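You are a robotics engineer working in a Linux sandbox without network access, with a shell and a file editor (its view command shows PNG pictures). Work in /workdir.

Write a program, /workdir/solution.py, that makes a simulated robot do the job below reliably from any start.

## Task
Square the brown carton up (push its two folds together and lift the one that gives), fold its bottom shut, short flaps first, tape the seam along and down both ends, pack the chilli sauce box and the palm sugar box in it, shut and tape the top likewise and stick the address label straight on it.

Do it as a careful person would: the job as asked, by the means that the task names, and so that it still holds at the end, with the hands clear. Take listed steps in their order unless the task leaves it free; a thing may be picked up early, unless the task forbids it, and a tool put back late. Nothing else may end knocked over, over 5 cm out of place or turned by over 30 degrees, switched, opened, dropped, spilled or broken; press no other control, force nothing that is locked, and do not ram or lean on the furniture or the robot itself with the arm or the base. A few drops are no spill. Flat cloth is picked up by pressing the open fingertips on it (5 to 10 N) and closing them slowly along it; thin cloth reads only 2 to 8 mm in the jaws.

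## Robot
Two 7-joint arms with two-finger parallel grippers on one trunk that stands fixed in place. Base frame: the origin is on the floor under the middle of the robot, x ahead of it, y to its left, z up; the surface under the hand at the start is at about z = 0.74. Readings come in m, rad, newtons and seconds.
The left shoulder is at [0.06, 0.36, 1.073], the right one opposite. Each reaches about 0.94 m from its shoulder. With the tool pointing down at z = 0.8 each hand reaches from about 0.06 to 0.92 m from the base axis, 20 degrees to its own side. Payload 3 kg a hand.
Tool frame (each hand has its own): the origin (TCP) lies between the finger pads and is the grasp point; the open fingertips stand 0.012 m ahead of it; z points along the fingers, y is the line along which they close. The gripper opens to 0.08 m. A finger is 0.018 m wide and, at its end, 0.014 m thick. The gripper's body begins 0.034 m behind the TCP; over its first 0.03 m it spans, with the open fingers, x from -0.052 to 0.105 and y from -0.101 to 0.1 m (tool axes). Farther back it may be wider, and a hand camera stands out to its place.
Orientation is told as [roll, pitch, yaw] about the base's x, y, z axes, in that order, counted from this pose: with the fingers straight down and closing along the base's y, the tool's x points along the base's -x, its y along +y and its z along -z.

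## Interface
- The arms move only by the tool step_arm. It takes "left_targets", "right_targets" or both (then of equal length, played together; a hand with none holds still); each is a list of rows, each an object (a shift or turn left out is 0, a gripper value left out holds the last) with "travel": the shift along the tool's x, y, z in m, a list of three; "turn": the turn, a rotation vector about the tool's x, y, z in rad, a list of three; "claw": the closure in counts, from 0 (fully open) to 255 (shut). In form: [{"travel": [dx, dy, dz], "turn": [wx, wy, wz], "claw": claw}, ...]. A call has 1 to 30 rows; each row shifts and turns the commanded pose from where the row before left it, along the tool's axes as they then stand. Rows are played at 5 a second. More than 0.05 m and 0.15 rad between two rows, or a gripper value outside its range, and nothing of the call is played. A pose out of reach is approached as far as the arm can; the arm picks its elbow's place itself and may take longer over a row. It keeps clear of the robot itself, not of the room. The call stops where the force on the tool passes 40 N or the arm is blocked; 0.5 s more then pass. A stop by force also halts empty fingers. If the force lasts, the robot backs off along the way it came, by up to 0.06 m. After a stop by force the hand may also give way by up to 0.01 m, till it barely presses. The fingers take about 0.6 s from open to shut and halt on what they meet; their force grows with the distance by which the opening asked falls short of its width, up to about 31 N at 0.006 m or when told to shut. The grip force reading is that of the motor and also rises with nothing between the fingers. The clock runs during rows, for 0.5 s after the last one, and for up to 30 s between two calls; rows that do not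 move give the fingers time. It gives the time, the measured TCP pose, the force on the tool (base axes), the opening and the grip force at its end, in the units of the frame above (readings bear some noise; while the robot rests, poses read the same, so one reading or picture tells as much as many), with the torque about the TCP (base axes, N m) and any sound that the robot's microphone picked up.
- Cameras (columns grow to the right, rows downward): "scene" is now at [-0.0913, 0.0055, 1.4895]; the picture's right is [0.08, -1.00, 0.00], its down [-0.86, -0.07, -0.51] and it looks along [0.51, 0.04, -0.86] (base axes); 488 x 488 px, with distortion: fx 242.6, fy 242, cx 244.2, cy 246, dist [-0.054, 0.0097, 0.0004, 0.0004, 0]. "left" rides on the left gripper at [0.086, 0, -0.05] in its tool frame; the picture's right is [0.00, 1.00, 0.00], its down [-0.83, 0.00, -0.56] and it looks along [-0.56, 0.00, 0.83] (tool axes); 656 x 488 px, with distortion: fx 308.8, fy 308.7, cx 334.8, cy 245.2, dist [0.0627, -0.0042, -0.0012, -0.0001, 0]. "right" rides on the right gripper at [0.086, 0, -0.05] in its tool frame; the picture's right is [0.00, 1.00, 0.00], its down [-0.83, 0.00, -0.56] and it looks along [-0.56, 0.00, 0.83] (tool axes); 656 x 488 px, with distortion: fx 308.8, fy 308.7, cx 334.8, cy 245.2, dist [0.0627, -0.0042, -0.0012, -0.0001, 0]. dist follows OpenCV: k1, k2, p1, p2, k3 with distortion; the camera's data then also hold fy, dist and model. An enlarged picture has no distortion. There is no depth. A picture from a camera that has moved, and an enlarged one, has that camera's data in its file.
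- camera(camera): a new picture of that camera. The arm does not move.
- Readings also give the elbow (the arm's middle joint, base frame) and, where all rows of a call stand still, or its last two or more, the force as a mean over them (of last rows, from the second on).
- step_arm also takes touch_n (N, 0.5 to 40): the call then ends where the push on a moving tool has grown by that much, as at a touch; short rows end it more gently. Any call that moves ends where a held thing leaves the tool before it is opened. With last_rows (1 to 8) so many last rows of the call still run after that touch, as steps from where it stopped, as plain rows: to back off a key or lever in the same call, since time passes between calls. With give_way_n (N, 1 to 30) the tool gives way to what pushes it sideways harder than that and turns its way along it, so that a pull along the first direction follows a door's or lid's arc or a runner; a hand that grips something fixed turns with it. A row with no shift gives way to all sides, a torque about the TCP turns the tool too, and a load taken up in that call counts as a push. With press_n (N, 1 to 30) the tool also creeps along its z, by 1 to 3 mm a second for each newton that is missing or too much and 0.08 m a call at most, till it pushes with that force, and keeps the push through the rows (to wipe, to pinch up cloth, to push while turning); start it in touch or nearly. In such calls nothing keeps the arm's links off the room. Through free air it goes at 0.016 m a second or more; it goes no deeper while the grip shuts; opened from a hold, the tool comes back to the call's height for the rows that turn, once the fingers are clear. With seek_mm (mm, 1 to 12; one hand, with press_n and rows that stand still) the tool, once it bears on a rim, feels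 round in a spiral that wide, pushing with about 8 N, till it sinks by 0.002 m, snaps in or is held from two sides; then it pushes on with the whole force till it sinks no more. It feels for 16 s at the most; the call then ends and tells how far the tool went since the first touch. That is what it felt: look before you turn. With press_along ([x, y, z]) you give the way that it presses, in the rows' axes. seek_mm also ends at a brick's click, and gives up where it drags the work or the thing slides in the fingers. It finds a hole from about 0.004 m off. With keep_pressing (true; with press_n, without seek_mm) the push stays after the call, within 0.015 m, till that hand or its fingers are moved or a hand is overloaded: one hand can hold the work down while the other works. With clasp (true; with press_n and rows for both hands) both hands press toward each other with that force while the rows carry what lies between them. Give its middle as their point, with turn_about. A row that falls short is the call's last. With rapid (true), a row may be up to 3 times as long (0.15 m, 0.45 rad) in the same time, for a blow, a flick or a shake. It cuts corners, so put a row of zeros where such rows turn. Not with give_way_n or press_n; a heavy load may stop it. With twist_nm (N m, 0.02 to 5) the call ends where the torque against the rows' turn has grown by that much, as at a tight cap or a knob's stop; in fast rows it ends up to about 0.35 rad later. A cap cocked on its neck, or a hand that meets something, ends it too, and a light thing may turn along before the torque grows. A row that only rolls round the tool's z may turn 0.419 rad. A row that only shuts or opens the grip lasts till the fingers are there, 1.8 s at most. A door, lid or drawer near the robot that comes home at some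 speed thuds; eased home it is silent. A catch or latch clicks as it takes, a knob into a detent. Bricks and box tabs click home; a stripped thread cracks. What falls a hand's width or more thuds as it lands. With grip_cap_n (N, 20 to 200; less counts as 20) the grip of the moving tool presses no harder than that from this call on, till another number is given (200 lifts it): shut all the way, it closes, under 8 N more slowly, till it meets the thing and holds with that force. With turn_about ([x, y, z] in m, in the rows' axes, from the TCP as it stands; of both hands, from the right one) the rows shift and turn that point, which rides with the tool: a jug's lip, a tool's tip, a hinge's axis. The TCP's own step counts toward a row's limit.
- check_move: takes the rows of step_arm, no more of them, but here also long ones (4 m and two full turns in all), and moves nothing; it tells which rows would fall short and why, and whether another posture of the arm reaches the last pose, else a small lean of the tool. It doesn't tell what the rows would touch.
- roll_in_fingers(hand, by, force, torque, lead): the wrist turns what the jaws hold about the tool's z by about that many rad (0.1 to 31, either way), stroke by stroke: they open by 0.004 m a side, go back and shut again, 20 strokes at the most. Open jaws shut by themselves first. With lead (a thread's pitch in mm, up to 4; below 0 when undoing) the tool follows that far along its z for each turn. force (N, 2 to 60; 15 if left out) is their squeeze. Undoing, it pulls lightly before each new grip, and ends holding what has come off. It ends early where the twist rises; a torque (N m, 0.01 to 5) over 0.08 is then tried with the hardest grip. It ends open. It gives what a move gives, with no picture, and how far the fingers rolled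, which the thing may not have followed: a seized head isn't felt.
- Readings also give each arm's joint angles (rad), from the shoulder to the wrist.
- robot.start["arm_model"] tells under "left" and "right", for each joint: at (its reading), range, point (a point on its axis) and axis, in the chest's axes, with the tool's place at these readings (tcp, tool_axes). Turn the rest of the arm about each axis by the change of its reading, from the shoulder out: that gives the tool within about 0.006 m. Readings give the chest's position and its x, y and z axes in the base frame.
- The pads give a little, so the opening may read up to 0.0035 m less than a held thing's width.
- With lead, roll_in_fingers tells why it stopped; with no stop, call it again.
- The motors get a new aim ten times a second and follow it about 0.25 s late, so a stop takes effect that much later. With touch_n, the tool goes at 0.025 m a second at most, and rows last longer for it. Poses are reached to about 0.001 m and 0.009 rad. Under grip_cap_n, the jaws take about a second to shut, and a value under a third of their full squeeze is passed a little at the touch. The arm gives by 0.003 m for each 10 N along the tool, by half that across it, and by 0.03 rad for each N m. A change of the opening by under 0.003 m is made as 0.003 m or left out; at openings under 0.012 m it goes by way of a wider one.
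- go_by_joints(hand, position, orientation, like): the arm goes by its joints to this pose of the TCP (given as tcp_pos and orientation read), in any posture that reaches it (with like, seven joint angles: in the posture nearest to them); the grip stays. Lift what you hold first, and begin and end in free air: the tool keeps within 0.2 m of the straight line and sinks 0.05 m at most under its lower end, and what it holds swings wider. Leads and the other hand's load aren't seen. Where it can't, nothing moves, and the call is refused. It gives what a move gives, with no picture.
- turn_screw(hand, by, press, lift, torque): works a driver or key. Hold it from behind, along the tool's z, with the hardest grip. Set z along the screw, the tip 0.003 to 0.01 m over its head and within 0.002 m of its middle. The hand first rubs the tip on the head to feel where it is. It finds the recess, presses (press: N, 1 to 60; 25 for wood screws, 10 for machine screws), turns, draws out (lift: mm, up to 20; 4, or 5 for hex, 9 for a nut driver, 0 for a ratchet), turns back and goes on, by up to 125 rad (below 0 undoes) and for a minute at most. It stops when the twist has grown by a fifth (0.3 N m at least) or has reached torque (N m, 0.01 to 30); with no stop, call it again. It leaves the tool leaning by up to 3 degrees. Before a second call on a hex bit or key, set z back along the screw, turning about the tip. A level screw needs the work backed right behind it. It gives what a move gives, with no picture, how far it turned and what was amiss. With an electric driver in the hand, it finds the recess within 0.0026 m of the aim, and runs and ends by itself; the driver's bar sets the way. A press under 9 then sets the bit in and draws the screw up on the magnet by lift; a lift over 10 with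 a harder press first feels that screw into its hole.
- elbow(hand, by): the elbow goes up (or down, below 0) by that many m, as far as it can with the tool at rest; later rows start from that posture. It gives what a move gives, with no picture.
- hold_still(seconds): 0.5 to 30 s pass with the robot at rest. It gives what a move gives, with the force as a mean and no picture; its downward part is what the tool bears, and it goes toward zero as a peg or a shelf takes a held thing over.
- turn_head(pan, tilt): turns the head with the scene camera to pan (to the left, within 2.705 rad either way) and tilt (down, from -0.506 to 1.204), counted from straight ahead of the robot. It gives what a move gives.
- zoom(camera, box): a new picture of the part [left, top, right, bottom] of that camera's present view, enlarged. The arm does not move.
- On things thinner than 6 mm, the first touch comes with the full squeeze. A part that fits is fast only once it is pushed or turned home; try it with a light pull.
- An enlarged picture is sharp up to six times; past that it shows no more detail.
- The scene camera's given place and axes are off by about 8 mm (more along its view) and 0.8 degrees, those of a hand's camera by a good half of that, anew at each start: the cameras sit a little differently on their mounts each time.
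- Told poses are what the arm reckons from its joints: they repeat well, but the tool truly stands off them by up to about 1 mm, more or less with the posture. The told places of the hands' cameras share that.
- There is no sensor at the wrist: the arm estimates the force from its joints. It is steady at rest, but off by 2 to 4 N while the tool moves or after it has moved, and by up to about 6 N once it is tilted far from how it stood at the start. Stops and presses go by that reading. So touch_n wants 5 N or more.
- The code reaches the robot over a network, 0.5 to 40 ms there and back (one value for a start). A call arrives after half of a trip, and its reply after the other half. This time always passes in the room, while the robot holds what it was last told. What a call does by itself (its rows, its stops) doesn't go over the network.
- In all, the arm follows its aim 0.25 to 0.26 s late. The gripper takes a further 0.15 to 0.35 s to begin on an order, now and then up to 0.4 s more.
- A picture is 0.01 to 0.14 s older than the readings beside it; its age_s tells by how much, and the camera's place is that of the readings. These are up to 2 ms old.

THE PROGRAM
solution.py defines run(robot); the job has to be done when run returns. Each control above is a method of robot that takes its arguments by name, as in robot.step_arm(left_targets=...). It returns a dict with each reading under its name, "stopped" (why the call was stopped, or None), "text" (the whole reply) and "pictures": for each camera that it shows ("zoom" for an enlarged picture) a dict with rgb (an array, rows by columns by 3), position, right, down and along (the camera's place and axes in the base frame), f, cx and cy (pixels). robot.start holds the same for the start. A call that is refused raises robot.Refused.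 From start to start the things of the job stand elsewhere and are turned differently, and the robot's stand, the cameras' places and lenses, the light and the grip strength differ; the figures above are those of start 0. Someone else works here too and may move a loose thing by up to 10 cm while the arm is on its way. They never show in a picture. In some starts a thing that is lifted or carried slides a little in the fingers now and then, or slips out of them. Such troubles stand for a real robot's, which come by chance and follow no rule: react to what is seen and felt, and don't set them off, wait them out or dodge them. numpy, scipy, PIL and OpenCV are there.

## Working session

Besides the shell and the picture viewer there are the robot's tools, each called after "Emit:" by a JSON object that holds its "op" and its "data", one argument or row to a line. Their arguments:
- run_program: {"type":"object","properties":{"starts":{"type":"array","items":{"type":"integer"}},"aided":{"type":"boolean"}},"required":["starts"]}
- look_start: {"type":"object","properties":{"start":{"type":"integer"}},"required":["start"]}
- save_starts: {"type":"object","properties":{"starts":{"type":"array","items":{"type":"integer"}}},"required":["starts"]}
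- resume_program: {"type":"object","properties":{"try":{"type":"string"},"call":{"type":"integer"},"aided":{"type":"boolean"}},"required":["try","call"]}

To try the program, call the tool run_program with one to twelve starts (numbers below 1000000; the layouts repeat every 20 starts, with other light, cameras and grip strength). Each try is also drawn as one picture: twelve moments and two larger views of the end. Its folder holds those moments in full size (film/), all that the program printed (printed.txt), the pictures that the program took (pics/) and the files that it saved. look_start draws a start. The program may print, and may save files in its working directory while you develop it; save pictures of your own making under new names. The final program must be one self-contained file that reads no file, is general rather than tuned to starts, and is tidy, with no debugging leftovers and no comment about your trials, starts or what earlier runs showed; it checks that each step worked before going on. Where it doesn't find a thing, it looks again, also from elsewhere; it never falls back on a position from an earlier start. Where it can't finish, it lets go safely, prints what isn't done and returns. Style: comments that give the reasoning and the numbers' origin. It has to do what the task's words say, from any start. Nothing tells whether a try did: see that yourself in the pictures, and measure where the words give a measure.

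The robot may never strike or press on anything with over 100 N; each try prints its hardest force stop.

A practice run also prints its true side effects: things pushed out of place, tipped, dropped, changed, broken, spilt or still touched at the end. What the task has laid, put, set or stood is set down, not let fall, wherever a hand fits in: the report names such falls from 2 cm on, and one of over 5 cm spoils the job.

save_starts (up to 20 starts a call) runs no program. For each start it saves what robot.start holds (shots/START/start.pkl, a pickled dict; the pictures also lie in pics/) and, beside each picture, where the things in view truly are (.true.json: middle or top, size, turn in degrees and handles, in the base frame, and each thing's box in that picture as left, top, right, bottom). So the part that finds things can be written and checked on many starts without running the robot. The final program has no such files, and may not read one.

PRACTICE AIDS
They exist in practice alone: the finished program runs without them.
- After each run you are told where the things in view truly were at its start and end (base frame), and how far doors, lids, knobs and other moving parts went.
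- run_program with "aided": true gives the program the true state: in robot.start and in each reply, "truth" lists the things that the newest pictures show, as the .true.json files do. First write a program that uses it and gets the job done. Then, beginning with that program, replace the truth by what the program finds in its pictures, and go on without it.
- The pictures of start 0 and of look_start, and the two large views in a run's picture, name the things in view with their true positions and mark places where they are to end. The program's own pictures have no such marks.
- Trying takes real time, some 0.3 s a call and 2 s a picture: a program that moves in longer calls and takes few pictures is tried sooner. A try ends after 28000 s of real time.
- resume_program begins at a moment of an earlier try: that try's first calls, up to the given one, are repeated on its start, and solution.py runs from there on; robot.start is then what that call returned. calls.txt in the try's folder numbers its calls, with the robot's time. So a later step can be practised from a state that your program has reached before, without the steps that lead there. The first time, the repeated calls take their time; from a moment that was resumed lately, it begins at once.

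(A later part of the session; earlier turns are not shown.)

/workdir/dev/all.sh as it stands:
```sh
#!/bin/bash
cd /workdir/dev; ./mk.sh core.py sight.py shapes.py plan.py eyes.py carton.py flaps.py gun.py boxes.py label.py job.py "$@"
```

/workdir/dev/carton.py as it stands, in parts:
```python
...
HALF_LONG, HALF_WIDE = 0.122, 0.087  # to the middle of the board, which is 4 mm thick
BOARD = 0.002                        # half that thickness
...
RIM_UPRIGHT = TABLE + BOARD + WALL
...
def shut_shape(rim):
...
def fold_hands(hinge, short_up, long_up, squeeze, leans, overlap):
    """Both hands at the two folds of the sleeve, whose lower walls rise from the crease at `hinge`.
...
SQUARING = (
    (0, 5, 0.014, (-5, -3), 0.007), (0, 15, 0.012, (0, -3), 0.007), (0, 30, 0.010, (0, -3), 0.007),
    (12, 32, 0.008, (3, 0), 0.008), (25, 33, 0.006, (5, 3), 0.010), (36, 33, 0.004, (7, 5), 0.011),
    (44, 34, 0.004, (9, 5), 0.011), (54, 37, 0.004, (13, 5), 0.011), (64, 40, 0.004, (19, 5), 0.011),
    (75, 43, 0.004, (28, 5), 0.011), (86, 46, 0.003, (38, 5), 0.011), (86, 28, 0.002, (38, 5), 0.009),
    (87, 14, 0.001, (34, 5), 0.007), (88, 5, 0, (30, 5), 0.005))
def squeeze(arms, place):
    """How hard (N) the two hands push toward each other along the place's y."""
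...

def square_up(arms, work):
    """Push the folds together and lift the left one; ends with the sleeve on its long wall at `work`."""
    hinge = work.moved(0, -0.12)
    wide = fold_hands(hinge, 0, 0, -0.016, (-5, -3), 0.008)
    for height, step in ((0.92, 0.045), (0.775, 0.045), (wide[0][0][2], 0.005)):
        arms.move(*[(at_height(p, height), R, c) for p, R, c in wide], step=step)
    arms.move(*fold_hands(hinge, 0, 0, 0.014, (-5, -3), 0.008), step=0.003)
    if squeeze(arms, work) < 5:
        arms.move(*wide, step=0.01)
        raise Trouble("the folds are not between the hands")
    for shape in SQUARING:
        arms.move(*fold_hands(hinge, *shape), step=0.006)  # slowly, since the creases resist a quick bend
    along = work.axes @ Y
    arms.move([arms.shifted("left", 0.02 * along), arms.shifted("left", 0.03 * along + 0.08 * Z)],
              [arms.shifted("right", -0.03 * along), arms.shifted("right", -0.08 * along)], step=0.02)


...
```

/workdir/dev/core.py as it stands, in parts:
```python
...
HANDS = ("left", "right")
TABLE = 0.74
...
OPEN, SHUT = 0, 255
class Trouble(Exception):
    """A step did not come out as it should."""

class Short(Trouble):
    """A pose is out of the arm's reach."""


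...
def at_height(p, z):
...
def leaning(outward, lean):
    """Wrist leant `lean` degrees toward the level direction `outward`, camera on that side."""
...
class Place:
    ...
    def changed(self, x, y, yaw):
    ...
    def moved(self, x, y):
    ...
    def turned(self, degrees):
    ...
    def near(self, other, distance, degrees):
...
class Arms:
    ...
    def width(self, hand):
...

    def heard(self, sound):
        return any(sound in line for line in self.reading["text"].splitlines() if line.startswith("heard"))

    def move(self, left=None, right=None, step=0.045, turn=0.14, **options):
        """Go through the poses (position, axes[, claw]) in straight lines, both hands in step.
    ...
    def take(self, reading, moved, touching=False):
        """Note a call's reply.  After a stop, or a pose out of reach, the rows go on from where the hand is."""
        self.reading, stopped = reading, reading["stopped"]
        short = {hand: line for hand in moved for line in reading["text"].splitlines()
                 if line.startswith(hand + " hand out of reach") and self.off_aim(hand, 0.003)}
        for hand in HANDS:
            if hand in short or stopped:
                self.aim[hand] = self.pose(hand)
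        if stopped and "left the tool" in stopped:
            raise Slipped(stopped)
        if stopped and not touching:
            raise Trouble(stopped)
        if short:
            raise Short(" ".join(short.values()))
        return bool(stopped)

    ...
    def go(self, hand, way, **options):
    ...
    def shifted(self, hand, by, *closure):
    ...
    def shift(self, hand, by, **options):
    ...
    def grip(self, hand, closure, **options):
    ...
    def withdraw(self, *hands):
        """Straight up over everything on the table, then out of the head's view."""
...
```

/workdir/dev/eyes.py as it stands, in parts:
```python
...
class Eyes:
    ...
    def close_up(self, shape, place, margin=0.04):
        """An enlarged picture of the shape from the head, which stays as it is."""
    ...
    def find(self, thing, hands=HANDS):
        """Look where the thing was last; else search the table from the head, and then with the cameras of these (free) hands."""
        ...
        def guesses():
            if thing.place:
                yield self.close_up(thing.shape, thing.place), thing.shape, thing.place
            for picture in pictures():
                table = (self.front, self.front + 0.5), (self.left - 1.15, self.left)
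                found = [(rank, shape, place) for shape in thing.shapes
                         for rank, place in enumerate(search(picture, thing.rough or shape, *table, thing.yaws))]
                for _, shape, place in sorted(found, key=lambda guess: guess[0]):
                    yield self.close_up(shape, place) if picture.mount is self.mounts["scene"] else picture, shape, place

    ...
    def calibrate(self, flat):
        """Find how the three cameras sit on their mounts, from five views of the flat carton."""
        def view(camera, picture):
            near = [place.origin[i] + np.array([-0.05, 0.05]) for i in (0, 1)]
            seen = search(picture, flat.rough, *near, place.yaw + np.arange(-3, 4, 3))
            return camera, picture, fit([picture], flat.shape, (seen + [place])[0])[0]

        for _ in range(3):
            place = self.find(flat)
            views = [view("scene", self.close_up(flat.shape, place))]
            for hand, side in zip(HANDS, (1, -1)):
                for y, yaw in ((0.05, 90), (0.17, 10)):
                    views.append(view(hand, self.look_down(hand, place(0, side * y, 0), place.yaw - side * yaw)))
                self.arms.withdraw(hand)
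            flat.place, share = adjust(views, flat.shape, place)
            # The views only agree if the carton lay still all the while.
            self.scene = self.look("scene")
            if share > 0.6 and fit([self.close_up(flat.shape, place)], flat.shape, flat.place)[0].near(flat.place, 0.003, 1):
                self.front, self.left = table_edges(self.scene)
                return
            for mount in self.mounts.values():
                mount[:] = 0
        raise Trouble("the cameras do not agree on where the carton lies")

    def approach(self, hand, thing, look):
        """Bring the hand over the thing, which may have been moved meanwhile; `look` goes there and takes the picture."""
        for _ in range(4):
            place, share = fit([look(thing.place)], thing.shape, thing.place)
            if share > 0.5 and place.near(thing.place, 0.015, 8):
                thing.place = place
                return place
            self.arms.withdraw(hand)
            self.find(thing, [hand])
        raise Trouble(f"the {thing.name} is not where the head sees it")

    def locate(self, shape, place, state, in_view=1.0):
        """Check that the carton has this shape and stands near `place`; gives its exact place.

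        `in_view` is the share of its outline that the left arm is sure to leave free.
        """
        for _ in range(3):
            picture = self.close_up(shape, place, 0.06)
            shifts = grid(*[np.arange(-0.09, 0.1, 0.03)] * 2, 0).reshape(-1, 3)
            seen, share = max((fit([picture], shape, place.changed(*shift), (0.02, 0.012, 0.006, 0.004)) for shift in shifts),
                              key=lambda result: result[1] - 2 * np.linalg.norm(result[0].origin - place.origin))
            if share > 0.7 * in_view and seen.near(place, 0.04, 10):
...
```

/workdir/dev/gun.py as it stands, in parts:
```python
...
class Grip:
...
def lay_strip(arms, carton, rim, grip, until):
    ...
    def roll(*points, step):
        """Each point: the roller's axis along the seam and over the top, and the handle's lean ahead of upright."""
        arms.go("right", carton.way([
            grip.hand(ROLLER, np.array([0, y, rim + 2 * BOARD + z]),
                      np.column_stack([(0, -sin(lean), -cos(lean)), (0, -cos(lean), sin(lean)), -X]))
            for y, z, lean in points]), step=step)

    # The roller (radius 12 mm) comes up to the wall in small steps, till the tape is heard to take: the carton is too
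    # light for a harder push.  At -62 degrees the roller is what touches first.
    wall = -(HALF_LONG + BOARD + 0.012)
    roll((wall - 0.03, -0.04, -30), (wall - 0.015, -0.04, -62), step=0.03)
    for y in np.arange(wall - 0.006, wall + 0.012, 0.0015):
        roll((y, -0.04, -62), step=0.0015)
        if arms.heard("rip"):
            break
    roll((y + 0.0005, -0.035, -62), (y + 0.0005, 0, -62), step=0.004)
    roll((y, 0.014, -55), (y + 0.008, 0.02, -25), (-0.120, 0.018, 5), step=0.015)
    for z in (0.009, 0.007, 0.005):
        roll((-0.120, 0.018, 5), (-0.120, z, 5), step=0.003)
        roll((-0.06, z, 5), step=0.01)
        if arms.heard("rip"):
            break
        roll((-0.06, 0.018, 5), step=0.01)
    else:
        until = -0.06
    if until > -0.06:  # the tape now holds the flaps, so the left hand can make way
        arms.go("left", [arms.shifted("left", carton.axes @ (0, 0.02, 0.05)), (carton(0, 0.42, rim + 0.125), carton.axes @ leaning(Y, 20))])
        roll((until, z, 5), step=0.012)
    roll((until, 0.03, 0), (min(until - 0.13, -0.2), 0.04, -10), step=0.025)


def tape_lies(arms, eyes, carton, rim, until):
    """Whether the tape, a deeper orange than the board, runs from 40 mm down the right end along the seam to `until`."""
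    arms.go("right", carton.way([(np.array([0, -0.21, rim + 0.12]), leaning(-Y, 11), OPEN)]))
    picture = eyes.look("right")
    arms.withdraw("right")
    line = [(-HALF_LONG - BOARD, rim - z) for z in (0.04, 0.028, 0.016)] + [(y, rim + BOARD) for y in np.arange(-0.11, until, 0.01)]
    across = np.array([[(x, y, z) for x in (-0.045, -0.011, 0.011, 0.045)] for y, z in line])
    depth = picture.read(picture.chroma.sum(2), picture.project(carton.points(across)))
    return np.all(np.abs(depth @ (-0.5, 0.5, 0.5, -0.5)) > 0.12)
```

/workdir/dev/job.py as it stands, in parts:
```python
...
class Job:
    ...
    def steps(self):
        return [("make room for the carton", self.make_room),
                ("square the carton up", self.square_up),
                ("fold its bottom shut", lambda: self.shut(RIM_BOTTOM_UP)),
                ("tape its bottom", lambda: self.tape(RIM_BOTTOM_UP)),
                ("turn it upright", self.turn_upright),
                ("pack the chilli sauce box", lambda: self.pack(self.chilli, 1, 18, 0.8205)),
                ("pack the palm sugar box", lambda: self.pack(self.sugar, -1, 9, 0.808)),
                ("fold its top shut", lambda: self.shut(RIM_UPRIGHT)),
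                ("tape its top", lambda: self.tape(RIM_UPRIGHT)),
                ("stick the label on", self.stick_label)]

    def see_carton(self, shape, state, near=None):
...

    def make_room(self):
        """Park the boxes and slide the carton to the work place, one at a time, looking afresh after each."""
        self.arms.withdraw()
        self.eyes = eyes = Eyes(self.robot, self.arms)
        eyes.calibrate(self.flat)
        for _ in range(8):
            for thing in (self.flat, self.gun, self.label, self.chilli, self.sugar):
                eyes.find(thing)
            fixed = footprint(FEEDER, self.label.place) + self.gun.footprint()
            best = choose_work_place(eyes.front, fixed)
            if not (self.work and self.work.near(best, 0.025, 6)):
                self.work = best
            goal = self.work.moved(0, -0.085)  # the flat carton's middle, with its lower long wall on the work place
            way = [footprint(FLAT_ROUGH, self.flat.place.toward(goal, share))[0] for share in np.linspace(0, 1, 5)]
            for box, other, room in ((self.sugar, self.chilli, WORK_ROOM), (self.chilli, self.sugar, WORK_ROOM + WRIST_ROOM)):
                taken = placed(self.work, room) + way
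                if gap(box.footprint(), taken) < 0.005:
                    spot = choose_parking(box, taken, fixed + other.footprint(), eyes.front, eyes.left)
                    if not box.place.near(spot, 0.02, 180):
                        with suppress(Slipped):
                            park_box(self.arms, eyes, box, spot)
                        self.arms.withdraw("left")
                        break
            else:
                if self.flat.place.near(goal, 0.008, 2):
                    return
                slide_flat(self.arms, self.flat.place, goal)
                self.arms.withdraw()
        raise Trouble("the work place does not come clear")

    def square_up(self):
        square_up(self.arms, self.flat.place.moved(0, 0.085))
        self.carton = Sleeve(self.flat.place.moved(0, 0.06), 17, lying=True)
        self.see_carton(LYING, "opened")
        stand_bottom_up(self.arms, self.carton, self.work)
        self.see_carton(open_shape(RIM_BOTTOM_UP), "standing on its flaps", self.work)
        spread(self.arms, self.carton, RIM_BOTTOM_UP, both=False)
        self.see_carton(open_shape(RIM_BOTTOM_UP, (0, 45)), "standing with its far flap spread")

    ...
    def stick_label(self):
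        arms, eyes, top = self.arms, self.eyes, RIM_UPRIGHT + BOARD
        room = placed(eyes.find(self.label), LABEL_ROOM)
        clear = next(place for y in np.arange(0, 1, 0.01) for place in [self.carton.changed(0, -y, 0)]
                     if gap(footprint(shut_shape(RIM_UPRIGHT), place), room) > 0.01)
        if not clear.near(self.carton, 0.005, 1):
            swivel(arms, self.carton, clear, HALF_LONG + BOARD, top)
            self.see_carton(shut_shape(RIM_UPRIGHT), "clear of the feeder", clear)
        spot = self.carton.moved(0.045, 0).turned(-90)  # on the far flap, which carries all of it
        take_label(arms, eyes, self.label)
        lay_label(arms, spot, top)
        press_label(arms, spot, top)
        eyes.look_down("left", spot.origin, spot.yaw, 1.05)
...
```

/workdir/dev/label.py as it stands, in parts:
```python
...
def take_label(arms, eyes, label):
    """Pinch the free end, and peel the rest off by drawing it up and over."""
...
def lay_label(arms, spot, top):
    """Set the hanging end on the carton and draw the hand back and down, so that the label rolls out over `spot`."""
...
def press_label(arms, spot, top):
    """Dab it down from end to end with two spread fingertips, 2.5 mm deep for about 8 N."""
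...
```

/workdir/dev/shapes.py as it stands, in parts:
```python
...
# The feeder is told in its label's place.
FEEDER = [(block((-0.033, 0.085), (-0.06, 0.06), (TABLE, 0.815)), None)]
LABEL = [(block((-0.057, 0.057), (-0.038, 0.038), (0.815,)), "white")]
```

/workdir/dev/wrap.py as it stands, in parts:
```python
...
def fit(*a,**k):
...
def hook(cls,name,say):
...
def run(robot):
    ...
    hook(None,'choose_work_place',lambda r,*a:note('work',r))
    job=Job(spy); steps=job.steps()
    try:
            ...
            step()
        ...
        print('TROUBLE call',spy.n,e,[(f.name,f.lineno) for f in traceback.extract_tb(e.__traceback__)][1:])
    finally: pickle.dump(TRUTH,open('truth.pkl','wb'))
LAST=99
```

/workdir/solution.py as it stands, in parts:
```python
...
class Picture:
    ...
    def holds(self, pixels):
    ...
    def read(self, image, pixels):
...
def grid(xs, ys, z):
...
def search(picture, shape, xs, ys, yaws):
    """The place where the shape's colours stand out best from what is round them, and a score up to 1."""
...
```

```bash
cd /workdir/dev; python3 - <<'E'
s=open('eyes.py').read()
a=s.index('        for _ in range(3):\n            picture = self.close_up(shape, place, 0.06)')
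s=s[:a]+'''        reaches = (0.02, 0.012, 0.006, 0.004)
        for _ in range(3):
            picture = self.close_up(shape, place, 0.06)
            seen, share = fit([picture], shape, place, reaches)
            if share < 0.8 * in_view:
                shifts = grid(*[np.arange(-0.09, 0.1, 0.03)] * 2, 0).reshape(-1, 3)
                seen, share = max((fit([picture], shape, place.changed(*shift), reaches) for shift in shifts), key=lambda result: result[1])
            if share > 0.65 * in_view and seen.near(place, 0.04, 10):
                return seen
            place = seen
        raise Trouble(f"the carton is not {state}")
'''
s=s.replace("(self.left - 1.15, self.left)","(self.left - 1.15, self.left + 0.05)")
open('eyes.py','w').write(s)

s=open('core.py').read()
s=s.replace('''class Short(Trouble):
''','''class Blocked(Trouble):
    """A hand did not get where it was to go."""


class Short(Blocked):
''').replace("            raise Trouble(stopped)\n","            raise Blocked(stopped)\n")
s=s.replace('''    def heard(''','''    def holds(self, hand):
        return self.reading[hand + "_finger_force"] > 10 and self.width(hand) > 0.01

    def heard(''')
open('core.py','w').write(s)

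s=open('carton.py').read()
a=s.index('def square_up'); b=s.index('    for shape in SQUARING')
s=s[:a]+'''def take_folds(arms, hinge):
    """Bring the hands down beside the flat carton and against its two folds; tells whether they found both."""
    wide = fold_hands(hinge, 0, 0, -0.016, (-5, -3), 0.008)
    for height in (0.92, 0.772):
        arms.move(*[(at_height(p, height), R, c) for p, R, c in wide])
    if arms.move(*wide, step=0.004, touch_n=12):
        return False
    arms.move(*fold_hands(hinge, 0, 0, 0.014, (-5, -3), 0.008), step=0.003)
    if squeeze(arms, hinge) < 5:
        arms.move(*wide, step=0.01)
        return False
    return True


def open_sleeve(arms, hinge):
    """Push the folds together and lift the left one; ends with the sleeve lying on its long wall."""
'''+s[b:].replace("along = work.axes @ Y","along = hinge.axes @ Y")
open('carton.py','w').write(s)

s=open('gun.py').read()
a=s.index('    wall = -(HALF_LONG'); b=s.index('def tape_lies')
s=s[:a]+'''    wall = -(HALF_LONG + BOARD + 0.012)
    try:
        roll((wall - 0.03, -0.04, -30), (wall - 0.015, -0.04, -62), step=0.03)
        for y in np.arange(wall - 0.006, wall + 0.012, 0.0015):
            roll((y, -0.04, -62), step=0.0015)
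            if arms.heard("rip"):
                break
        roll((y + 0.0005, -0.035, -62), (y + 0.0005, 0, -62), step=0.004)
        roll((y, 0.014, -55), (y + 0.008, 0.02, -25), (-0.120, 0.018, 5), step=0.015)
        for z in (0.009, 0.007, 0.005):
            roll((-0.120, 0.018, 5), (-0.120, z, 5), step=0.003)
            roll((-0.06, z, 5), step=0.01)
            if arms.heard("rip"):
                break
            roll((-0.06, 0.018, 5), step=0.01)
        else:
            until = -0.06
        if until > -0.06:  # the tape now holds the flaps, so the left hand can make way
            arms.go("left", [arms.shifted("left", carton.axes @ (0, 0.02, 0.05)), (carton(0, 0.42, rim + 0.125), carton.axes @ leaning(Y, 20))])
            roll((until, z, 5), step=0.012)
        roll((until, 0.03, 0), (-0.2, 0.04, -10), step=0.025)
    except Blocked:
        arms.shift("right", carton.axes @ (0, -0.02, 0.03), step=0.01)
        roll((-0.2, 0.04, -10), step=0.025)


'''+s[b:]
open('gun.py','w').write(s)

s=open('label.py').read()
s+='''

def label_slant(eyes, spot, top):
    """How many degrees the label on the carton lies askew; None if it is not there."""
    shape = [(corners + (top - FEEDER_TOP) * Z, colour) for corners, colour in LABEL]
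    picture = eyes.close_up(shape, spot, 0.06)
    for guess in search(picture, shape, *[spot.origin[i] + np.array([-0.05, 0.05]) for i in (0, 1)], spot.yaw + np.arange(-30, 31, 5)):
        place, share = fit([picture], shape, guess)
        if share > 0.6:
            return abs(place.yaw - spot.yaw)
'''
open('label.py','w').write(s)
s=open('shapes.py').read()
s=s.replace("FEEDER = [","FEEDER_TOP = 0.815\nFEEDER = [").replace("(TABLE, 0.815)","(TABLE, FEEDER_TOP)").replace("(0.815,)","(FEEDER_TOP,)")
open('shapes.py','w').write(s)

s=open('job.py').read()
s=s.replace('''        return [("make room for the carton", self.make_room),''','''        return [("make room for the carton", self.prepare),''')
s=s.replace('''    def make_room(self):
        """Park the boxes and slide the carton to the work place, one at a time, looking afresh after each."""
        self.arms.withdraw()
        self.eyes = eyes = Eyes(self.robot, self.arms)
        eyes.calibrate(self.flat)
''','''    def prepare(self):
        self.arms.withdraw()
        self.eyes = Eyes(self.robot, self.arms)
        self.eyes.calibrate(self.flat)
        self.make_room()

    def make_room(self):
        """Park the boxes and slide the carton to the work place, one at a time, looking afresh after each."""
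        eyes = self.eyes
''')
s=s.replace('''        square_up(self.arms, self.flat.place.moved(0, 0.085))
''','''        for _ in range(3):
            crease = self.flat.place.moved(0, -0.035)  # between the two lower walls
            if take_folds(self.arms, crease):
                break
            self.arms.withdraw()
            self.make_room()
        else:
            raise Trouble("the folds do not come between the hands")
        open_sleeve(self.arms, crease)
''')
a=s.index('        spot = self.carton.moved(0.045')
s=s[:a]+'''        for _ in range(3):
            spot = self.carton.moved(0.045, 0).turned(-90)  # on the far flap, which carries all of it
            with suppress(Slipped):
                take_label(arms, eyes, self.label)
                lay_label(arms, spot, top)
                press_label(arms, spot, top)
            self.see_carton(shut_shape(RIM_UPRIGHT), "shut")
            slant = label_slant(eyes, self.carton.moved(0.045, 0).turned(-90), top)
            if slant is not None:
                if slant > 5:
                    raise Trouble(f"the label lies {slant:.0f} degrees askew")
                return
            eyes.find(self.label)
        raise Trouble("the label does not come off the feeder")

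    def let_go(self):
        """Lower what a hand still holds till it stands; then open the hands and draw them away."""
        for hand in HANDS:
            with suppress(Trouble, self.robot.Refused):
                if self.arms.holds(hand):
                    p, R = self.arms.aim[hand]
                    self.arms.go(hand, (at_height(p, TABLE + 0.025), R), step=0.005, touch_n=6)
                self.arms.grip(hand, OPEN)
                self.arms.withdraw(hand)


def run(robot):
    job = Job(robot)
    steps = job.steps()
    for done, (_, step) in enumerate(steps):
        try:
            step()
        except (Trouble, robot.Refused) as trouble:
            job.let_go()
            print(f"Stopped, since {trouble}.  Not done: {'; '.join(name for name, _ in steps[done:])}.")
            return
    print("The carton is packed, taped and labelled.")
'''
open('job.py','w').write(s)
s=open('wrap.py').read()
s=s.replace("    job=Job(spy);","    hook(None,'label_slant',lambda r,*a:print('label slant',r))\n    hook(None,'tape_lies',lambda r,*a:r or print('TAPE NOT SEEN',spy.n))\n    hook(None,'packed',lambda r,*a:r or print('NOT PACKED',spy.n))\n    job=Job(spy);")
s=s.replace("    finally: pickle","        spy.zoom(camera='scene',box=[100,100,400,400]); job.let_go()\n    finally: pickle")
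open('wrap.py','w').write(s)
E
./all.sh wrap.py; python3 -m pyflakes ../solution.py 2>/dev/null | head
```

```text
1529 /workdir/solution.py
```

Emit:
{"op": "run_program", "data": {
  "starts": [204,210,217,219,200,206],
  "aided": true
}}

```text
start 204: the program ran to its end; ended at 104 s after 100 calls; force stops 1, the hardest at 40 N; side effects: none; picture: runs/090_start204/film.png
truly, at the start (base frame, m): brown carton middle [0.605, -0.145, 0.742], turned -90.0 degrees; chilli sauce box middle [0.504, 0.037, 0.775], turned -7.0 degrees; brown carton inside top [0.56, -0.145, 0.828], turned -90.0 degrees; palm sugar box middle [0.49, 0.192, 0.765], turned -154.0 degrees; address label middle [0.725, 0.105, 0.815], turned -90.0 degrees; brown carton back bottom flap middle [0.511, -0.315, 0.752], turned to 0.0 degrees (shut 90.0, open 0.0); label feeder middle [0.751, 0.105, 0.777], turned -90.0 degrees; brown carton back wall middle [0.605, -0.315, 0.752], turned to 178.0 degrees (shut 90.0, open 0.0); brown carton front bottom flap middle [0.511, -0.145, 0.742], turned to 0.0 degrees (shut 90.0, open 0.0); brown carton left bottom flap middle [0.515, -0.11, 0.749], turned to 0.0 degrees (shut 90.0, open 0.0); brown carton left wall middle [0.605, -0.11, 0.749], turned to 2.0 degrees (shut 90.0, open 0.0); brown carton back top flap middle [0.699, -0.315, 0.752], turned to 0.0 degrees (shut 90.0, open 0.0); brown carton front top flap middle [0.699, -0.145, 0.742], turned to 0.0 degrees (shut 90.0, open 0.0); brown carton left top flap middle [0.695, -0.11, 0.749], turned to 0.0 degrees (shut 90.0, open 0.0)
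truly, at the end (base frame, m): brown carton middle [0.554, -0.08, 0.742], turned -74.0 degrees; chilli sauce box middle [0.712, 0.256, 0.775], turned -30.0 degrees; brown carton inside top [0.511, -0.092, 0.828], turned -74.0 degrees; palm sugar box middle [0.518, 0.299, 0.765], turned -180.0 degrees; address label middle [0.725, 0.105, 0.815], turned -90.0 degrees; red tape gun middle [0.624, -0.571, 0.769], turned 10.0 degrees; brown carton right bottom flap middle [0.522, -0.302, 0.745], turned to 0.0 degrees (shut 90.0, open 0.0); brown carton back bottom flap middle [0.509, -0.269, 0.752], turned to 0.0 degrees (shut 90.0, open 0.0); brown carton right wall middle [0.609, -0.278, 0.745], turned to 2.0 degrees (shut 90.0, open 0.0); brown carton back wall middle [0.599, -0.244, 0.752], turned to 178.0 degrees (shut 90.0, open 0.0)
truly, parts that move: brown carton back bottom flap turns from 90 (shut) to 0 (open) degrees: 0 at the start, 0 to 0 on the way, 0 at the end; brown carton back wall turns from 90 (shut) to 0 (open) degrees: 178 at the start, 178 to 178 on the way, 178 at the end; brown carton front bottom flap turns from 90 (shut) to 0 (open) degrees: 0 at the start, 0 to 0.1 on the way, 0.1 at the end; brown carton left bottom flap turns from 90 (shut) to 0 (open) degrees: 0 at the start, 0 to 0 on the way, 0 at the end; brown carton left wall turns from 90 (shut) to 0 (open) degrees: 2 at the start, 2 to 2 on the way, 2 at the end; brown carton back top flap turns from 90 (shut) to 0 (open) degrees: 0 at the start, 0 to 0 on the way, 0 at the end; brown carton front top flap turns from 90 (shut) to 0 (open) degrees: 0 at the start, 0 to 0.1 on the way, 0.1 at the end; brown carton left top flap turns from 90 (shut) to 0 (open) degrees: 0 at the start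, 0 to 0 on the way, 0 at the end
SPY 93  take_folds:773 stopped in row 4 (left hand): the force on the tool passed its limit at 40 N (the readings are from after the stop); the commanded pose is now the measured one ['stops so far: 1, the hardest at 40 N']
TROUBLE call 93 stopped in row 4 (left hand): the force on the tool passed its limit at 40 N (the readings are from after the stop); the commanded pose is now the measured one [('square_up', 1324), ('take_folds', 773), ('move', 176), ('take', 191)]

start 210: the program ran to its end; ended at 976 s after 535 calls; force stops 0; side effects: none; picture: runs/090_start210/film.png
truly, at the start (base frame, m): brown carton middle [0.605, -0.245, 0.742], turned -90.0 degrees; chilli sauce box middle [0.55, -0.04, 0.775], turned 2.0 degrees; brown carton inside top [0.56, -0.245, 0.828], turned -90.0 degrees; palm sugar box middle [0.616, 0.131, 0.765], turned -1.0 degrees; address label middle [0.725, 0.005, 0.815], turned -90.0 degrees; label feeder middle [0.751, 0.005, 0.777], turned -90.0 degrees; brown carton left bottom flap middle [0.515, -0.21, 0.749], turned to 0.0 degrees (shut 90.0, open 0.0); brown carton front bottom flap middle [0.511, -0.245, 0.742], turned to 0.0 degrees (shut 90.0, open 0.0); brown carton back bottom flap middle [0.511, -0.415, 0.752], turned to 0.0 degrees (shut 90.0, open 0.0); brown carton left wall middle [0.605, -0.21, 0.749], turned to 2.0 degrees (shut 90.0, open 0.0); brown carton back wall middle [0.605, -0.415, 0.752], turned to 178.0 degrees (shut 90.0, open 0.0); brown carton left top flap middle [0.695, -0.21, 0.749], turned to 0.0 degrees (shut 90.0, open 0.0); brown carton front top flap middle [0.699, -0.245, 0.742], turned to 0.0 degrees (shut 90.0, open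 0.0); brown carton back top flap middle [0.699, -0.415, 0.752], turned to 0.0 degrees (shut 90.0, open 0.0); jar lid middle [0.665, 0.47, 0.755], turned -90.0 degrees
truly, at the end (base frame, m): brown carton middle [0.634, -0.17, 0.792], turned -70.0 degrees; address label middle [0.593, -0.189, 0.845], turned -160.0 degrees; brown carton right top flap middle [0.579, -0.274, 0.839], turned to 89.7 degrees (shut 90.0, open 0.0); brown carton right wall middle [0.594, -0.315, 0.792], turned to 89.7 degrees (shut 90.0, open 0.0); brown carton back top flap middle [0.512, -0.215, 0.843], turned to 89.9 degrees (shut 90.0, open 0.0); brown carton back wall middle [0.471, -0.23, 0.792], turned to 90.3 degrees (shut 90.0, open 0.0); red tape gun middle [0.613, -0.67, 0.769], turned 10.0 degrees; brown carton front top flap middle [0.594, -0.185, 0.843], turned to 89.9 degrees (shut 90.0, open 0.0); jar lid middle [0.665, 0.47, 0.755], turned -90.0 degrees
truly, parts that move: brown carton left bottom flap turns from 90 (shut) to 0 (open) degrees: 0 at the start, 0 to 89.9 on the way, 89.7 at the end; brown carton front bottom flap turns from 90 (shut) to 0 (open) degrees: 0 at the start, -2 to 90.2 on the way, 90 at the end; brown carton back bottom flap turns from 90 (shut) to 0 (open) degrees: 0 at the start, -87.9 to 90.2 on the way, 90 at the end; brown carton left wall turns from 90 (shut) to 0 (open) degrees: 2 at the start, 2 to 135 on the way, 89.7 at the end; brown carton back wall turns from 90 (shut) to 0 (open) degrees: 178 at the start, 45 to 178 on the way, 90.3 at the end; brown carton left top flap turns from 90 (shut) to 0 (open) degrees: 0 at the start, 0 to 89.9 on the way, 89.7 at the end; brown carton front top flap turns from 90 (shut) to 0 (open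) degrees: 0 at the start, -89.8 to 90.2 on the way, 89.9 at the end; brown carton back top flap turns from 90 (shut) to 0 (open) degrees: 0 at the start, -89.8 to 90.2 on the way, 89.9 at the end
TAPE NOT SEEN 393
label slant 0.21786848350183163
done t=976 calls 535 real 1161

start 217: the program ran to its end; ended at 963 s after 523 calls; force stops 0; side effects: none; picture: runs/090_start217/film.png
truly, at the start (base frame, m): brown carton middle [0.567, -0.235, 0.742], turned -76.0 degrees; chilli sauce box middle [0.446, 0.065, 0.775], turned 100.0 degrees; brown carton inside top [0.524, -0.245, 0.828], turned -76.0 degrees; palm sugar box middle [0.64, 0.182, 0.765], turned 26.0 degrees; address label middle [0.64, 0.007, 0.815], turned -73.0 degrees; brown carton back bottom flap middle [0.516, -0.422, 0.752], turned to 0.0 degrees (shut 90.0, open 0.0); brown carton back wall middle [0.607, -0.4, 0.752], turned to 178.0 degrees (shut 90.0, open 0.0); label feeder middle [0.665, 0.015, 0.777], turned -73.0 degrees; brown carton front bottom flap middle [0.476, -0.257, 0.742], turned to 0.0 degrees (shut 90.0, open 0.0); brown carton back top flap middle [0.699, -0.378, 0.752], turned to 0.0 degrees (shut 90.0, open 0.0); brown carton left bottom flap middle [0.472, -0.222, 0.749], turned to 0.0 degrees (shut 90.0, open 0.0); brown carton left wall middle [0.559, -0.201, 0.749], turned to 2.0 degrees (shut 90.0, open 0.0); brown carton front top flap middle [0.658, -0.213, 0.742], turned to 0.0 degrees (shut 90.0, open 0.0); brown carton left top flap middle [0.646, -0.179, 0.749], turned to 0.0 degrees (shut 90.0, open 0.0); red tape gun middle [0.574, -0.645, 0.769], turned -8.0 degrees; leaflet middle [0.89, -0.316, 0.873], turned -86.0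 degrees
truly, at the end (base frame, m): brown carton middle [0.584, -0.21, 0.792], turned -73.0 degrees; address label middle [0.546, -0.228, 0.845], turned -163.0 degrees; brown carton right top flap middle [0.523, -0.314, 0.839], turned to 89.7 degrees (shut 90.0, open 0.0); brown carton right wall middle [0.537, -0.355, 0.792], turned to 87.7 degrees (shut 90.0, open 0.0); brown carton back top flap middle [0.461, -0.254, 0.843], turned to 90.0 degrees (shut 90.0, open 0.0); brown carton back wall middle [0.42, -0.266, 0.792], turned to 92.3 degrees (shut 90.0, open 0.0); red tape gun middle [0.577, -0.644, 0.769], turned -6.0 degrees; brown carton front top flap middle [0.543, -0.223, 0.843], turned to 90.0 degrees (shut 90.0, open 0.0); jar lid middle [0.615, 0.47, 0.755], turned -90.0 degrees; brown carton left top flap middle [0.481, -0.162, 0.839], turned to 89.7 degrees (shut 90.0, open 0.0); jar lid middle [0.615, 0.56, 0.755], turned -90.0 degrees
truly, parts that move: brown carton back bottom flap turns from 90 (shut) to 0 (open) degrees: 0 at the start, -86.7 to 90.3 on the way, 90 at the end; brown carton back wall turns from 90 (shut) to 0 (open) degrees: 178 at the start, 45 to 178 on the way, 92.3 at the end; brown carton front bottom flap turns from 90 (shut) to 0 (open) degrees: 0 at the start, -2.4 to 90.3 on the way, 90 at the end; brown carton back top flap turns from 90 (shut) to 0 (open) degrees: 0 at the start, -89.3 to 90.3 on the way, 90 at the end; brown carton left bottom flap turns from 90 (shut) to 0 (open) degrees: 0 at the start, -1.5 to 90 on the way, 89.7 at the end; brown carton left wall turns from 90 (shut) to 0 (open) degrees: 2 at the start, 2 to 135 on the way, 87.7 at the end; brown carton front top flap turns from 90 (shut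) to 0 (open) degrees: 0 at the start, -86.4 to 90.3 on the way, 90 at the end; brown carton left top flap turns from 90 (shut) to 0 (open) degrees: 0 at the start, 0 to 90.2 on the way, 89.7 at the end
SPY 145 strip take_gun:1037 stopped in row 8 (right hand): the held thing left the tool; the commanded pose is now the measured one []
TAPE NOT SEEN 171
SPY 363 strip take_gun:1037 stopped in row 12 (right hand): the held thing left the tool; the commanded pose is now the measured one []
TAPE NOT SEEN 389
label slant 0.5742170502939246
done t=963 calls 523 real 1210

start 219: the program ran to its end; ended at 130 s after 98 calls; force stops 1, the hardest at 40 N; side effects: none; picture: runs/090_start219/film.png
truly, at the start (base frame, m): brown carton middle [0.515, -0.264, 0.742], turned -78.0 degrees; chilli sauce box middle [0.398, -0.048, 0.775], turned -37.0 degrees; brown carton inside top [0.471, -0.273, 0.828], turned -78.0 degrees; palm sugar box middle [0.468, 0.144, 0.765], turned -18.0 degrees; address label middle [0.556, 0.016, 0.815], turned -86.0 degrees; brown carton back wall middle [0.549, -0.43, 0.752], turned to 178.0 degrees (shut 90.0, open 0.0); label feeder middle [0.582, 0.018, 0.777], turned -86.0 degrees; brown carton back bottom flap middle [0.457, -0.449, 0.752], turned to 0.0 degrees (shut 90.0, open 0.0); brown carton back top flap middle [0.641, -0.412, 0.752], turned to 0.0 degrees (shut 90.0, open 0.0); brown carton left wall middle [0.508, -0.23, 0.749], turned to 2.0 degrees (shut 90.0, open 0.0); brown carton front bottom flap middle [0.423, -0.283, 0.742], turned to 0.0 degrees (shut 90.0, open 0.0); brown carton left bottom flap middle [0.42, -0.248, 0.749], turned to 0.0 degrees (shut 90.0, open 0.0); brown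 carton front top flap middle [0.607, -0.245, 0.742], turned to 0.0 degrees (shut 90.0, open 0.0); brown carton left top flap middle [0.596, -0.212, 0.749], turned to 0.0 degrees (shut 90.0, open 0.0); red tape gun middle [0.522, -0.624, 0.769], turned 13.0 degrees; leaflet middle [0.83, -0.257, 0.873], turned -77.0 degrees
truly, at the end (base frame, m): brown carton middle [0.462, -0.263, 0.742], turned -70.0 degrees; chilli sauce box middle [0.612, 0.17, 0.775], turned -30.0 degrees; palm sugar box middle [0.468, 0.144, 0.765], turned -18.0 degrees; address label middle [0.556, 0.016, 0.815], turned -86.0 degrees; brown carton back bottom flap middle [0.39, -0.342, 0.908], turned to 0.0 degrees (shut 90.0, open 0.0); brown carton back wall middle [0.479, -0.31, 0.908], turned to 107.1 degrees (shut 90.0, open 0.0); brown carton right bottom flap middle [0.427, -0.432, 0.824], turned to 0.0 degrees (shut 90.0, open 0.0); brown carton right wall middle [0.512, -0.401, 0.824], turned to 72.9 degrees (shut 90.0, open 0.0); brown carton back top flap middle [0.567, -0.278, 0.908], turned to 0.0 degrees (shut 90.0, open 0.0); brown carton right top flap middle [0.596, -0.37, 0.824], turned to -0.0 degrees (shut 90.0, open 0.0); red tape gun middle [0.524, -0.633, 0.769], turned 11.0 degrees; jar lid middle [0.565, 0.47, 0.755], turned -90.0 degrees; brown carton front bottom flap middle [0.373, -0.295, 0.742], turned to 0.1 degrees (shut 90.0, open 0.0); brown carton left bottom flap middle [0.344, -0.203, 0.825], turned to 0.0 degrees (shut 90.0, open 0.0); brown carton left wall middle [0.429, -0.172, 0.825], turned to 72.9 degrees (shut 90.0, open 0.0); jar lid middle [0.565, 0.56, 0.755], turned -90.0 degrees
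truly, parts that move: brown carton back wall turns from 90 (shut) to 0 (open) degrees: 178 at the start, 45 to 178 on the way, 107.1 at the end; brown carton back bottom flap turns from 90 (shut) to 0 (open) degrees: 0 at the start, 0 to 0 on the way, 0 at the end; brown carton back top flap turns from 90 (shut) to 0 (open) degrees: 0 at the start, 0 to 0 on the way, 0 at the end; brown carton left wall turns from 90 (shut) to 0 (open) degrees: 2 at the start, 2 to 135 on the way, 72.9 at the end; brown carton front bottom flap turns from 90 (shut) to 0 (open) degrees: 0 at the start, 0 to 0.1 on the way, 0.1 at the end; brown carton left bottom flap turns from 90 (shut) to 0 (open) degrees: 0 at the start, 0 to 0 on the way, 0 at the end; brown carton front top flap turns from 90 (shut) to 0 (open) degrees: 0 at the start, 0 to 0 on the way, 0 at the end; brown carton left top flap turns from 90 (shut) to 0 (open) degrees: 0 at the start, 0 to 0 on the way, 0 at the end
SPY 91 stand_bottom_up tip_over:818 stopped in row 4 (right hand): the force on the tool passed its limit at 40 N (the readings are from after the stop); the commanded pose is now the measured one ['stops so far: 1, the hardest at 40 N']
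TROUBLE call 91 stopped in row 4 (right hand): the force on the tool passed its limit at 40 N (the readings are from after the stop); the commanded pose is now the measured one [('square_up', 1333), ('stand_bottom_up', 838), ('tip_over', 818), ('move', 176), ('take', 191)]

start 200: the program ran to its end; ended at 425 s after 266 calls; force stops 0; side effects: none; picture: runs/090_start200/film.png
truly, at the start (base frame, m): brown carton middle [0.43, -0.037, 0.742], turned -68.0 degrees; chilli sauce box middle [0.462, 0.191, 0.775], turned 8.0 degrees; brown carton inside top [0.388, -0.054, 0.828], turned -68.0 degrees; palm sugar box middle [0.472, 0.337, 0.765], turned -175.0 degrees; address label middle [0.646, 0.199, 0.815], turned -116.0 degrees; brown carton back top flap middle [0.581, -0.16, 0.752], turned to 0.0 degrees (shut 90.0, open 0.0); leaflet middle [0.78, -0.174, 0.873], turned -93.0 degrees; brown carton back wall middle [0.494, -0.195, 0.752], turned to 178.0 degrees (shut 90.0, open 0.0); brown carton back bottom flap middle [0.407, -0.23, 0.752], turned to 0.0 degrees (shut 90.0, open 0.0); brown carton front top flap middle [0.517, -0.002, 0.742], turned to 0.0 degrees (shut 90.0, open 0.0); brown carton left top flap middle [0.5, 0.029, 0.749], turned to 0.0 degrees (shut 90.0, open 0.0); brown carton left wall middle [0.417, -0.005, 0.749], turned to 2.0 degrees (shut 90.0, open 0.0); brown carton front bottom flap middle [0.343, -0.073, 0.742], turned to 0.0 degrees (shut 90.0, open 0.0); brown carton left bottom flap middle [0.333, -0.039, 0.749], turned to 0.0 degrees (shut 90.0, open 0.0); red tape gun middle [0.589, -0.509, 0.769], turned 16.0 degrees; label feeder middle [0.67, 0.188, 0.777], turned -116.0 degrees
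truly, at the end (base frame, m): brown carton middle [0.381, -0.096, 0.876], turned -79.0 degrees; chilli sauce box middle [0.657, 0.355, 0.775], turned -30.0 degrees; brown carton inside top [0.466, -0.078, 0.921], turned -79.0 degrees; palm sugar box middle [0.472, 0.337, 0.765], turned -175.0 degrees; address label middle [0.646, 0.199, 0.815], turned -116.0 degrees; brown carton left wall middle [0.442, 0.038, 0.876], turned to 88.2 degrees (shut 90.0, open 0.0); brown carton right wall middle [0.49, -0.2, 0.876], turned to 88.2 degrees (shut 90.0, open 0.0); brown carton left bottom flap middle [0.449, -0.004, 0.923], turned to 89.9 degrees (shut 90.0, open 0.0); brown carton right bottom flap middle [0.483, -0.158, 0.923], turned to 89.9 degrees (shut 90.0, open 0.0); red tape gun middle [0.698, -0.61, 0.789], turned 105.0 degrees; brown carton left top flap middle [0.442, 0.038, 0.787], turned to 0.0 degrees (shut 90.0, open 0.0); label feeder middle [0.67, 0.188, 0.777], turned -116.0 degrees; brown carton right top flap middle [0.49, -0.2, 0.787], turned to -0.0 degrees (shut 90.0, open 0.0); brown carton back bottom flap middle [0.509, -0.075, 0.927], turned to 90.1 degrees (shut 90.0, open 0.0); brown carton front bottom flap middle [0.423, -0.087, 0.927], turned to 90.2 degrees (shut 90.0, open 0.0)
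truly, parts that move: brown carton back top flap turns from 90 (shut) to 0 (open) degrees: 0 at the start, -0.1 to 3 on the way, 1.2 at the end; brown carton back wall turns from 90 (shut) to 0 (open) degrees: 178 at the start, 45 to 178 on the way, 91.8 at the end; brown carton back bottom flap turns from 90 (shut) to 0 (open) degrees: 0 at the start, -88.7 to 90.3 on the way, 90.1 at the end; brown carton front top flap turns from 90 (shut) to 0 (open) degrees: 0 at the start, -1.2 to 1.4 on the way, 0.5 at the end; brown carton left top flap turns from 90 (shut) to 0 (open) degrees: 0 at the start, 0 to 0 on the way, 0 at the end; brown carton left wall turns from 90 (shut) to 0 (open) degrees: 2 at the start, 2 to 135 on the way, 88.2 at the end; brown carton front bottom flap turns from 90 (shut) to 0 (open) degrees: 0 at the start, -1.3 to 90.3 on the way, 90.2 at the end; brown carton left bottom flap turns from 90 (shut) to 0 (open) degrees: 0 at the start, 0 to 90 on the way, 89.9 at the end
SPY 137 strip take_gun:1037 stopped in row 5 (right hand): the held thing left the tool; the commanded pose is now the measured one []
TAPE NOT SEEN 145
TAPE NOT SEEN 185
TAPE NOT SEEN 236
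SPY 245 strip take_gun:1037 stopped in row 24 (right hand): the held thing left the tool; the commanded pose is now the measured one []
TROUBLE call 260 right hand out of reach, approached as far as the arm can: row 3 (row 3: the arm would meet the other arm; short by 0.025 m and 0.0 rad) [('<lambda>', 1272), ('tape', 1346), ('strip', 1365), ('tidy_gun', 1374), ('w', 1491), ('find', 598), ('guesses', 591), ('pictures', 585), ('look_down', 576), ('go', 211), ('move', 176), ('take', 193)]

start 206: the program ran to its end; ended at 81 s after 73 calls; force stops 0; side effects: none; picture: runs/090_start206/film.png
truly, at the start (base frame, m): brown carton middle [0.711, -0.214, 0.742], turned -113.0 degrees; chilli sauce box middle [0.718, -0.005, 0.775], turned -163.0 degrees; brown carton inside top [0.67, -0.197, 0.828], turned -113.0 degrees; palm sugar box middle [0.581, 0.215, 0.765], turned 112.0 degrees; address label middle [0.756, 0.176, 0.815], turned -122.0 degrees; brown carton back bottom flap middle [0.558, -0.333, 0.752], turned to 0.0 degrees (shut 90.0, open 0.0); brown carton front bottom flap middle [0.625, -0.177, 0.742], turned to 0.0 degrees (shut 90.0, open 0.0); brown carton back wall middle [0.644, -0.37, 0.752], turned to 178.0 degrees (shut 90.0, open 0.0); brown carton left bottom flap middle [0.642, -0.146, 0.749], turned to 0.0 degrees (shut 90.0, open 0.0); brown carton left wall middle [0.725, -0.182, 0.749], turned to 2.0 degrees (shut 90.0, open 0.0); label feeder middle [0.778, 0.162, 0.777], turned -122.0 degrees; brown carton back top flap middle [0.73, -0.407, 0.752], turned to 0.0 degrees (shut 90.0, open 0.0); brown carton front top flap middle [0.797, -0.251, 0.742], turned to 0.0 degrees (shut 90.0, open 0.0);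 brown carton left top flap middle [0.808, -0.218, 0.749], turned to 0.0 degrees (shut 90.0, open 0.0)
truly, at the end (base frame, m): brown carton middle [0.711, -0.214, 0.742], turned -113.0 degrees; chilli sauce box middle [0.808, 0.315, 0.775], turned -180.0 degrees; brown carton inside top [0.67, -0.197, 0.828], turned -113.0 degrees; palm sugar box middle [0.613, 0.288, 0.765], turned 150.0 degrees; address label middle [0.756, 0.176, 0.815], turned -122.0 degrees; brown carton right bottom flap middle [0.547, -0.367, 0.745], turned to -0.0 degrees (shut 90.0, open 0.0); brown carton back bottom flap middle [0.558, -0.333, 0.752], turned to 0.0 degrees (shut 90.0, open 0.0); brown carton right wall middle [0.63, -0.403, 0.745], turned to 2.0 degrees (shut 90.0, open 0.0); brown carton back wall middle [0.644, -0.37, 0.752], turned to 178.0 degrees (shut 90.0, open 0.0); brown carton right top flap middle [0.713, -0.438, 0.745], turned to -0.0 degrees (shut 90.0, open 0.0); brown carton back top flap middle [0.73, -0.407, 0.752], turned to 0.0 degrees (shut 90.0, open 0.0)
truly, parts that move: brown carton back bottom flap turns from 90 (shut) to 0 (open) degrees: 0 at the start, 0 to 0 on the way, 0 at the end; brown carton front bottom flap turns from 90 (shut) to 0 (open) degrees: 0 at the start, 0 to 0 on the way, 0 at the end; brown carton back wall turns from 90 (shut) to 0 (open) degrees: 178 at the start, 178 to 178 on the way, 178 at the end; brown carton left bottom flap turns from 90 (shut) to 0 (open) degrees: 0 at the start, 0 to 0 on the way, 0 at the end; brown carton left wall turns from 90 (shut) to 0 (open) degrees: 2 at the start, 2 to 2 on the way, 2 at the end; brown carton back top flap turns from 90 (shut) to 0 (open) degrees: 0 at the start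, 0 to 0 on the way, 0 at the end; brown carton front top flap turns from 90 (shut) to 0 (open) degrees: 0 at the start, 0 to 0 on the way, 0 at the end; brown carton left top flap turns from 90 (shut) to 0 (open) degrees: 0 at the start, 0 to 0 on the way, 0 at the end
TROUBLE call 66 left hand out of reach, approached as far as the arm can: row 15 (row 15: the arm is stretched; short by 0.009 m and 0.017 rad) [('prepare', 1291), ('make_room', 1317), ('slide_flat', 724), ('move', 176), ('take', 193)]
```

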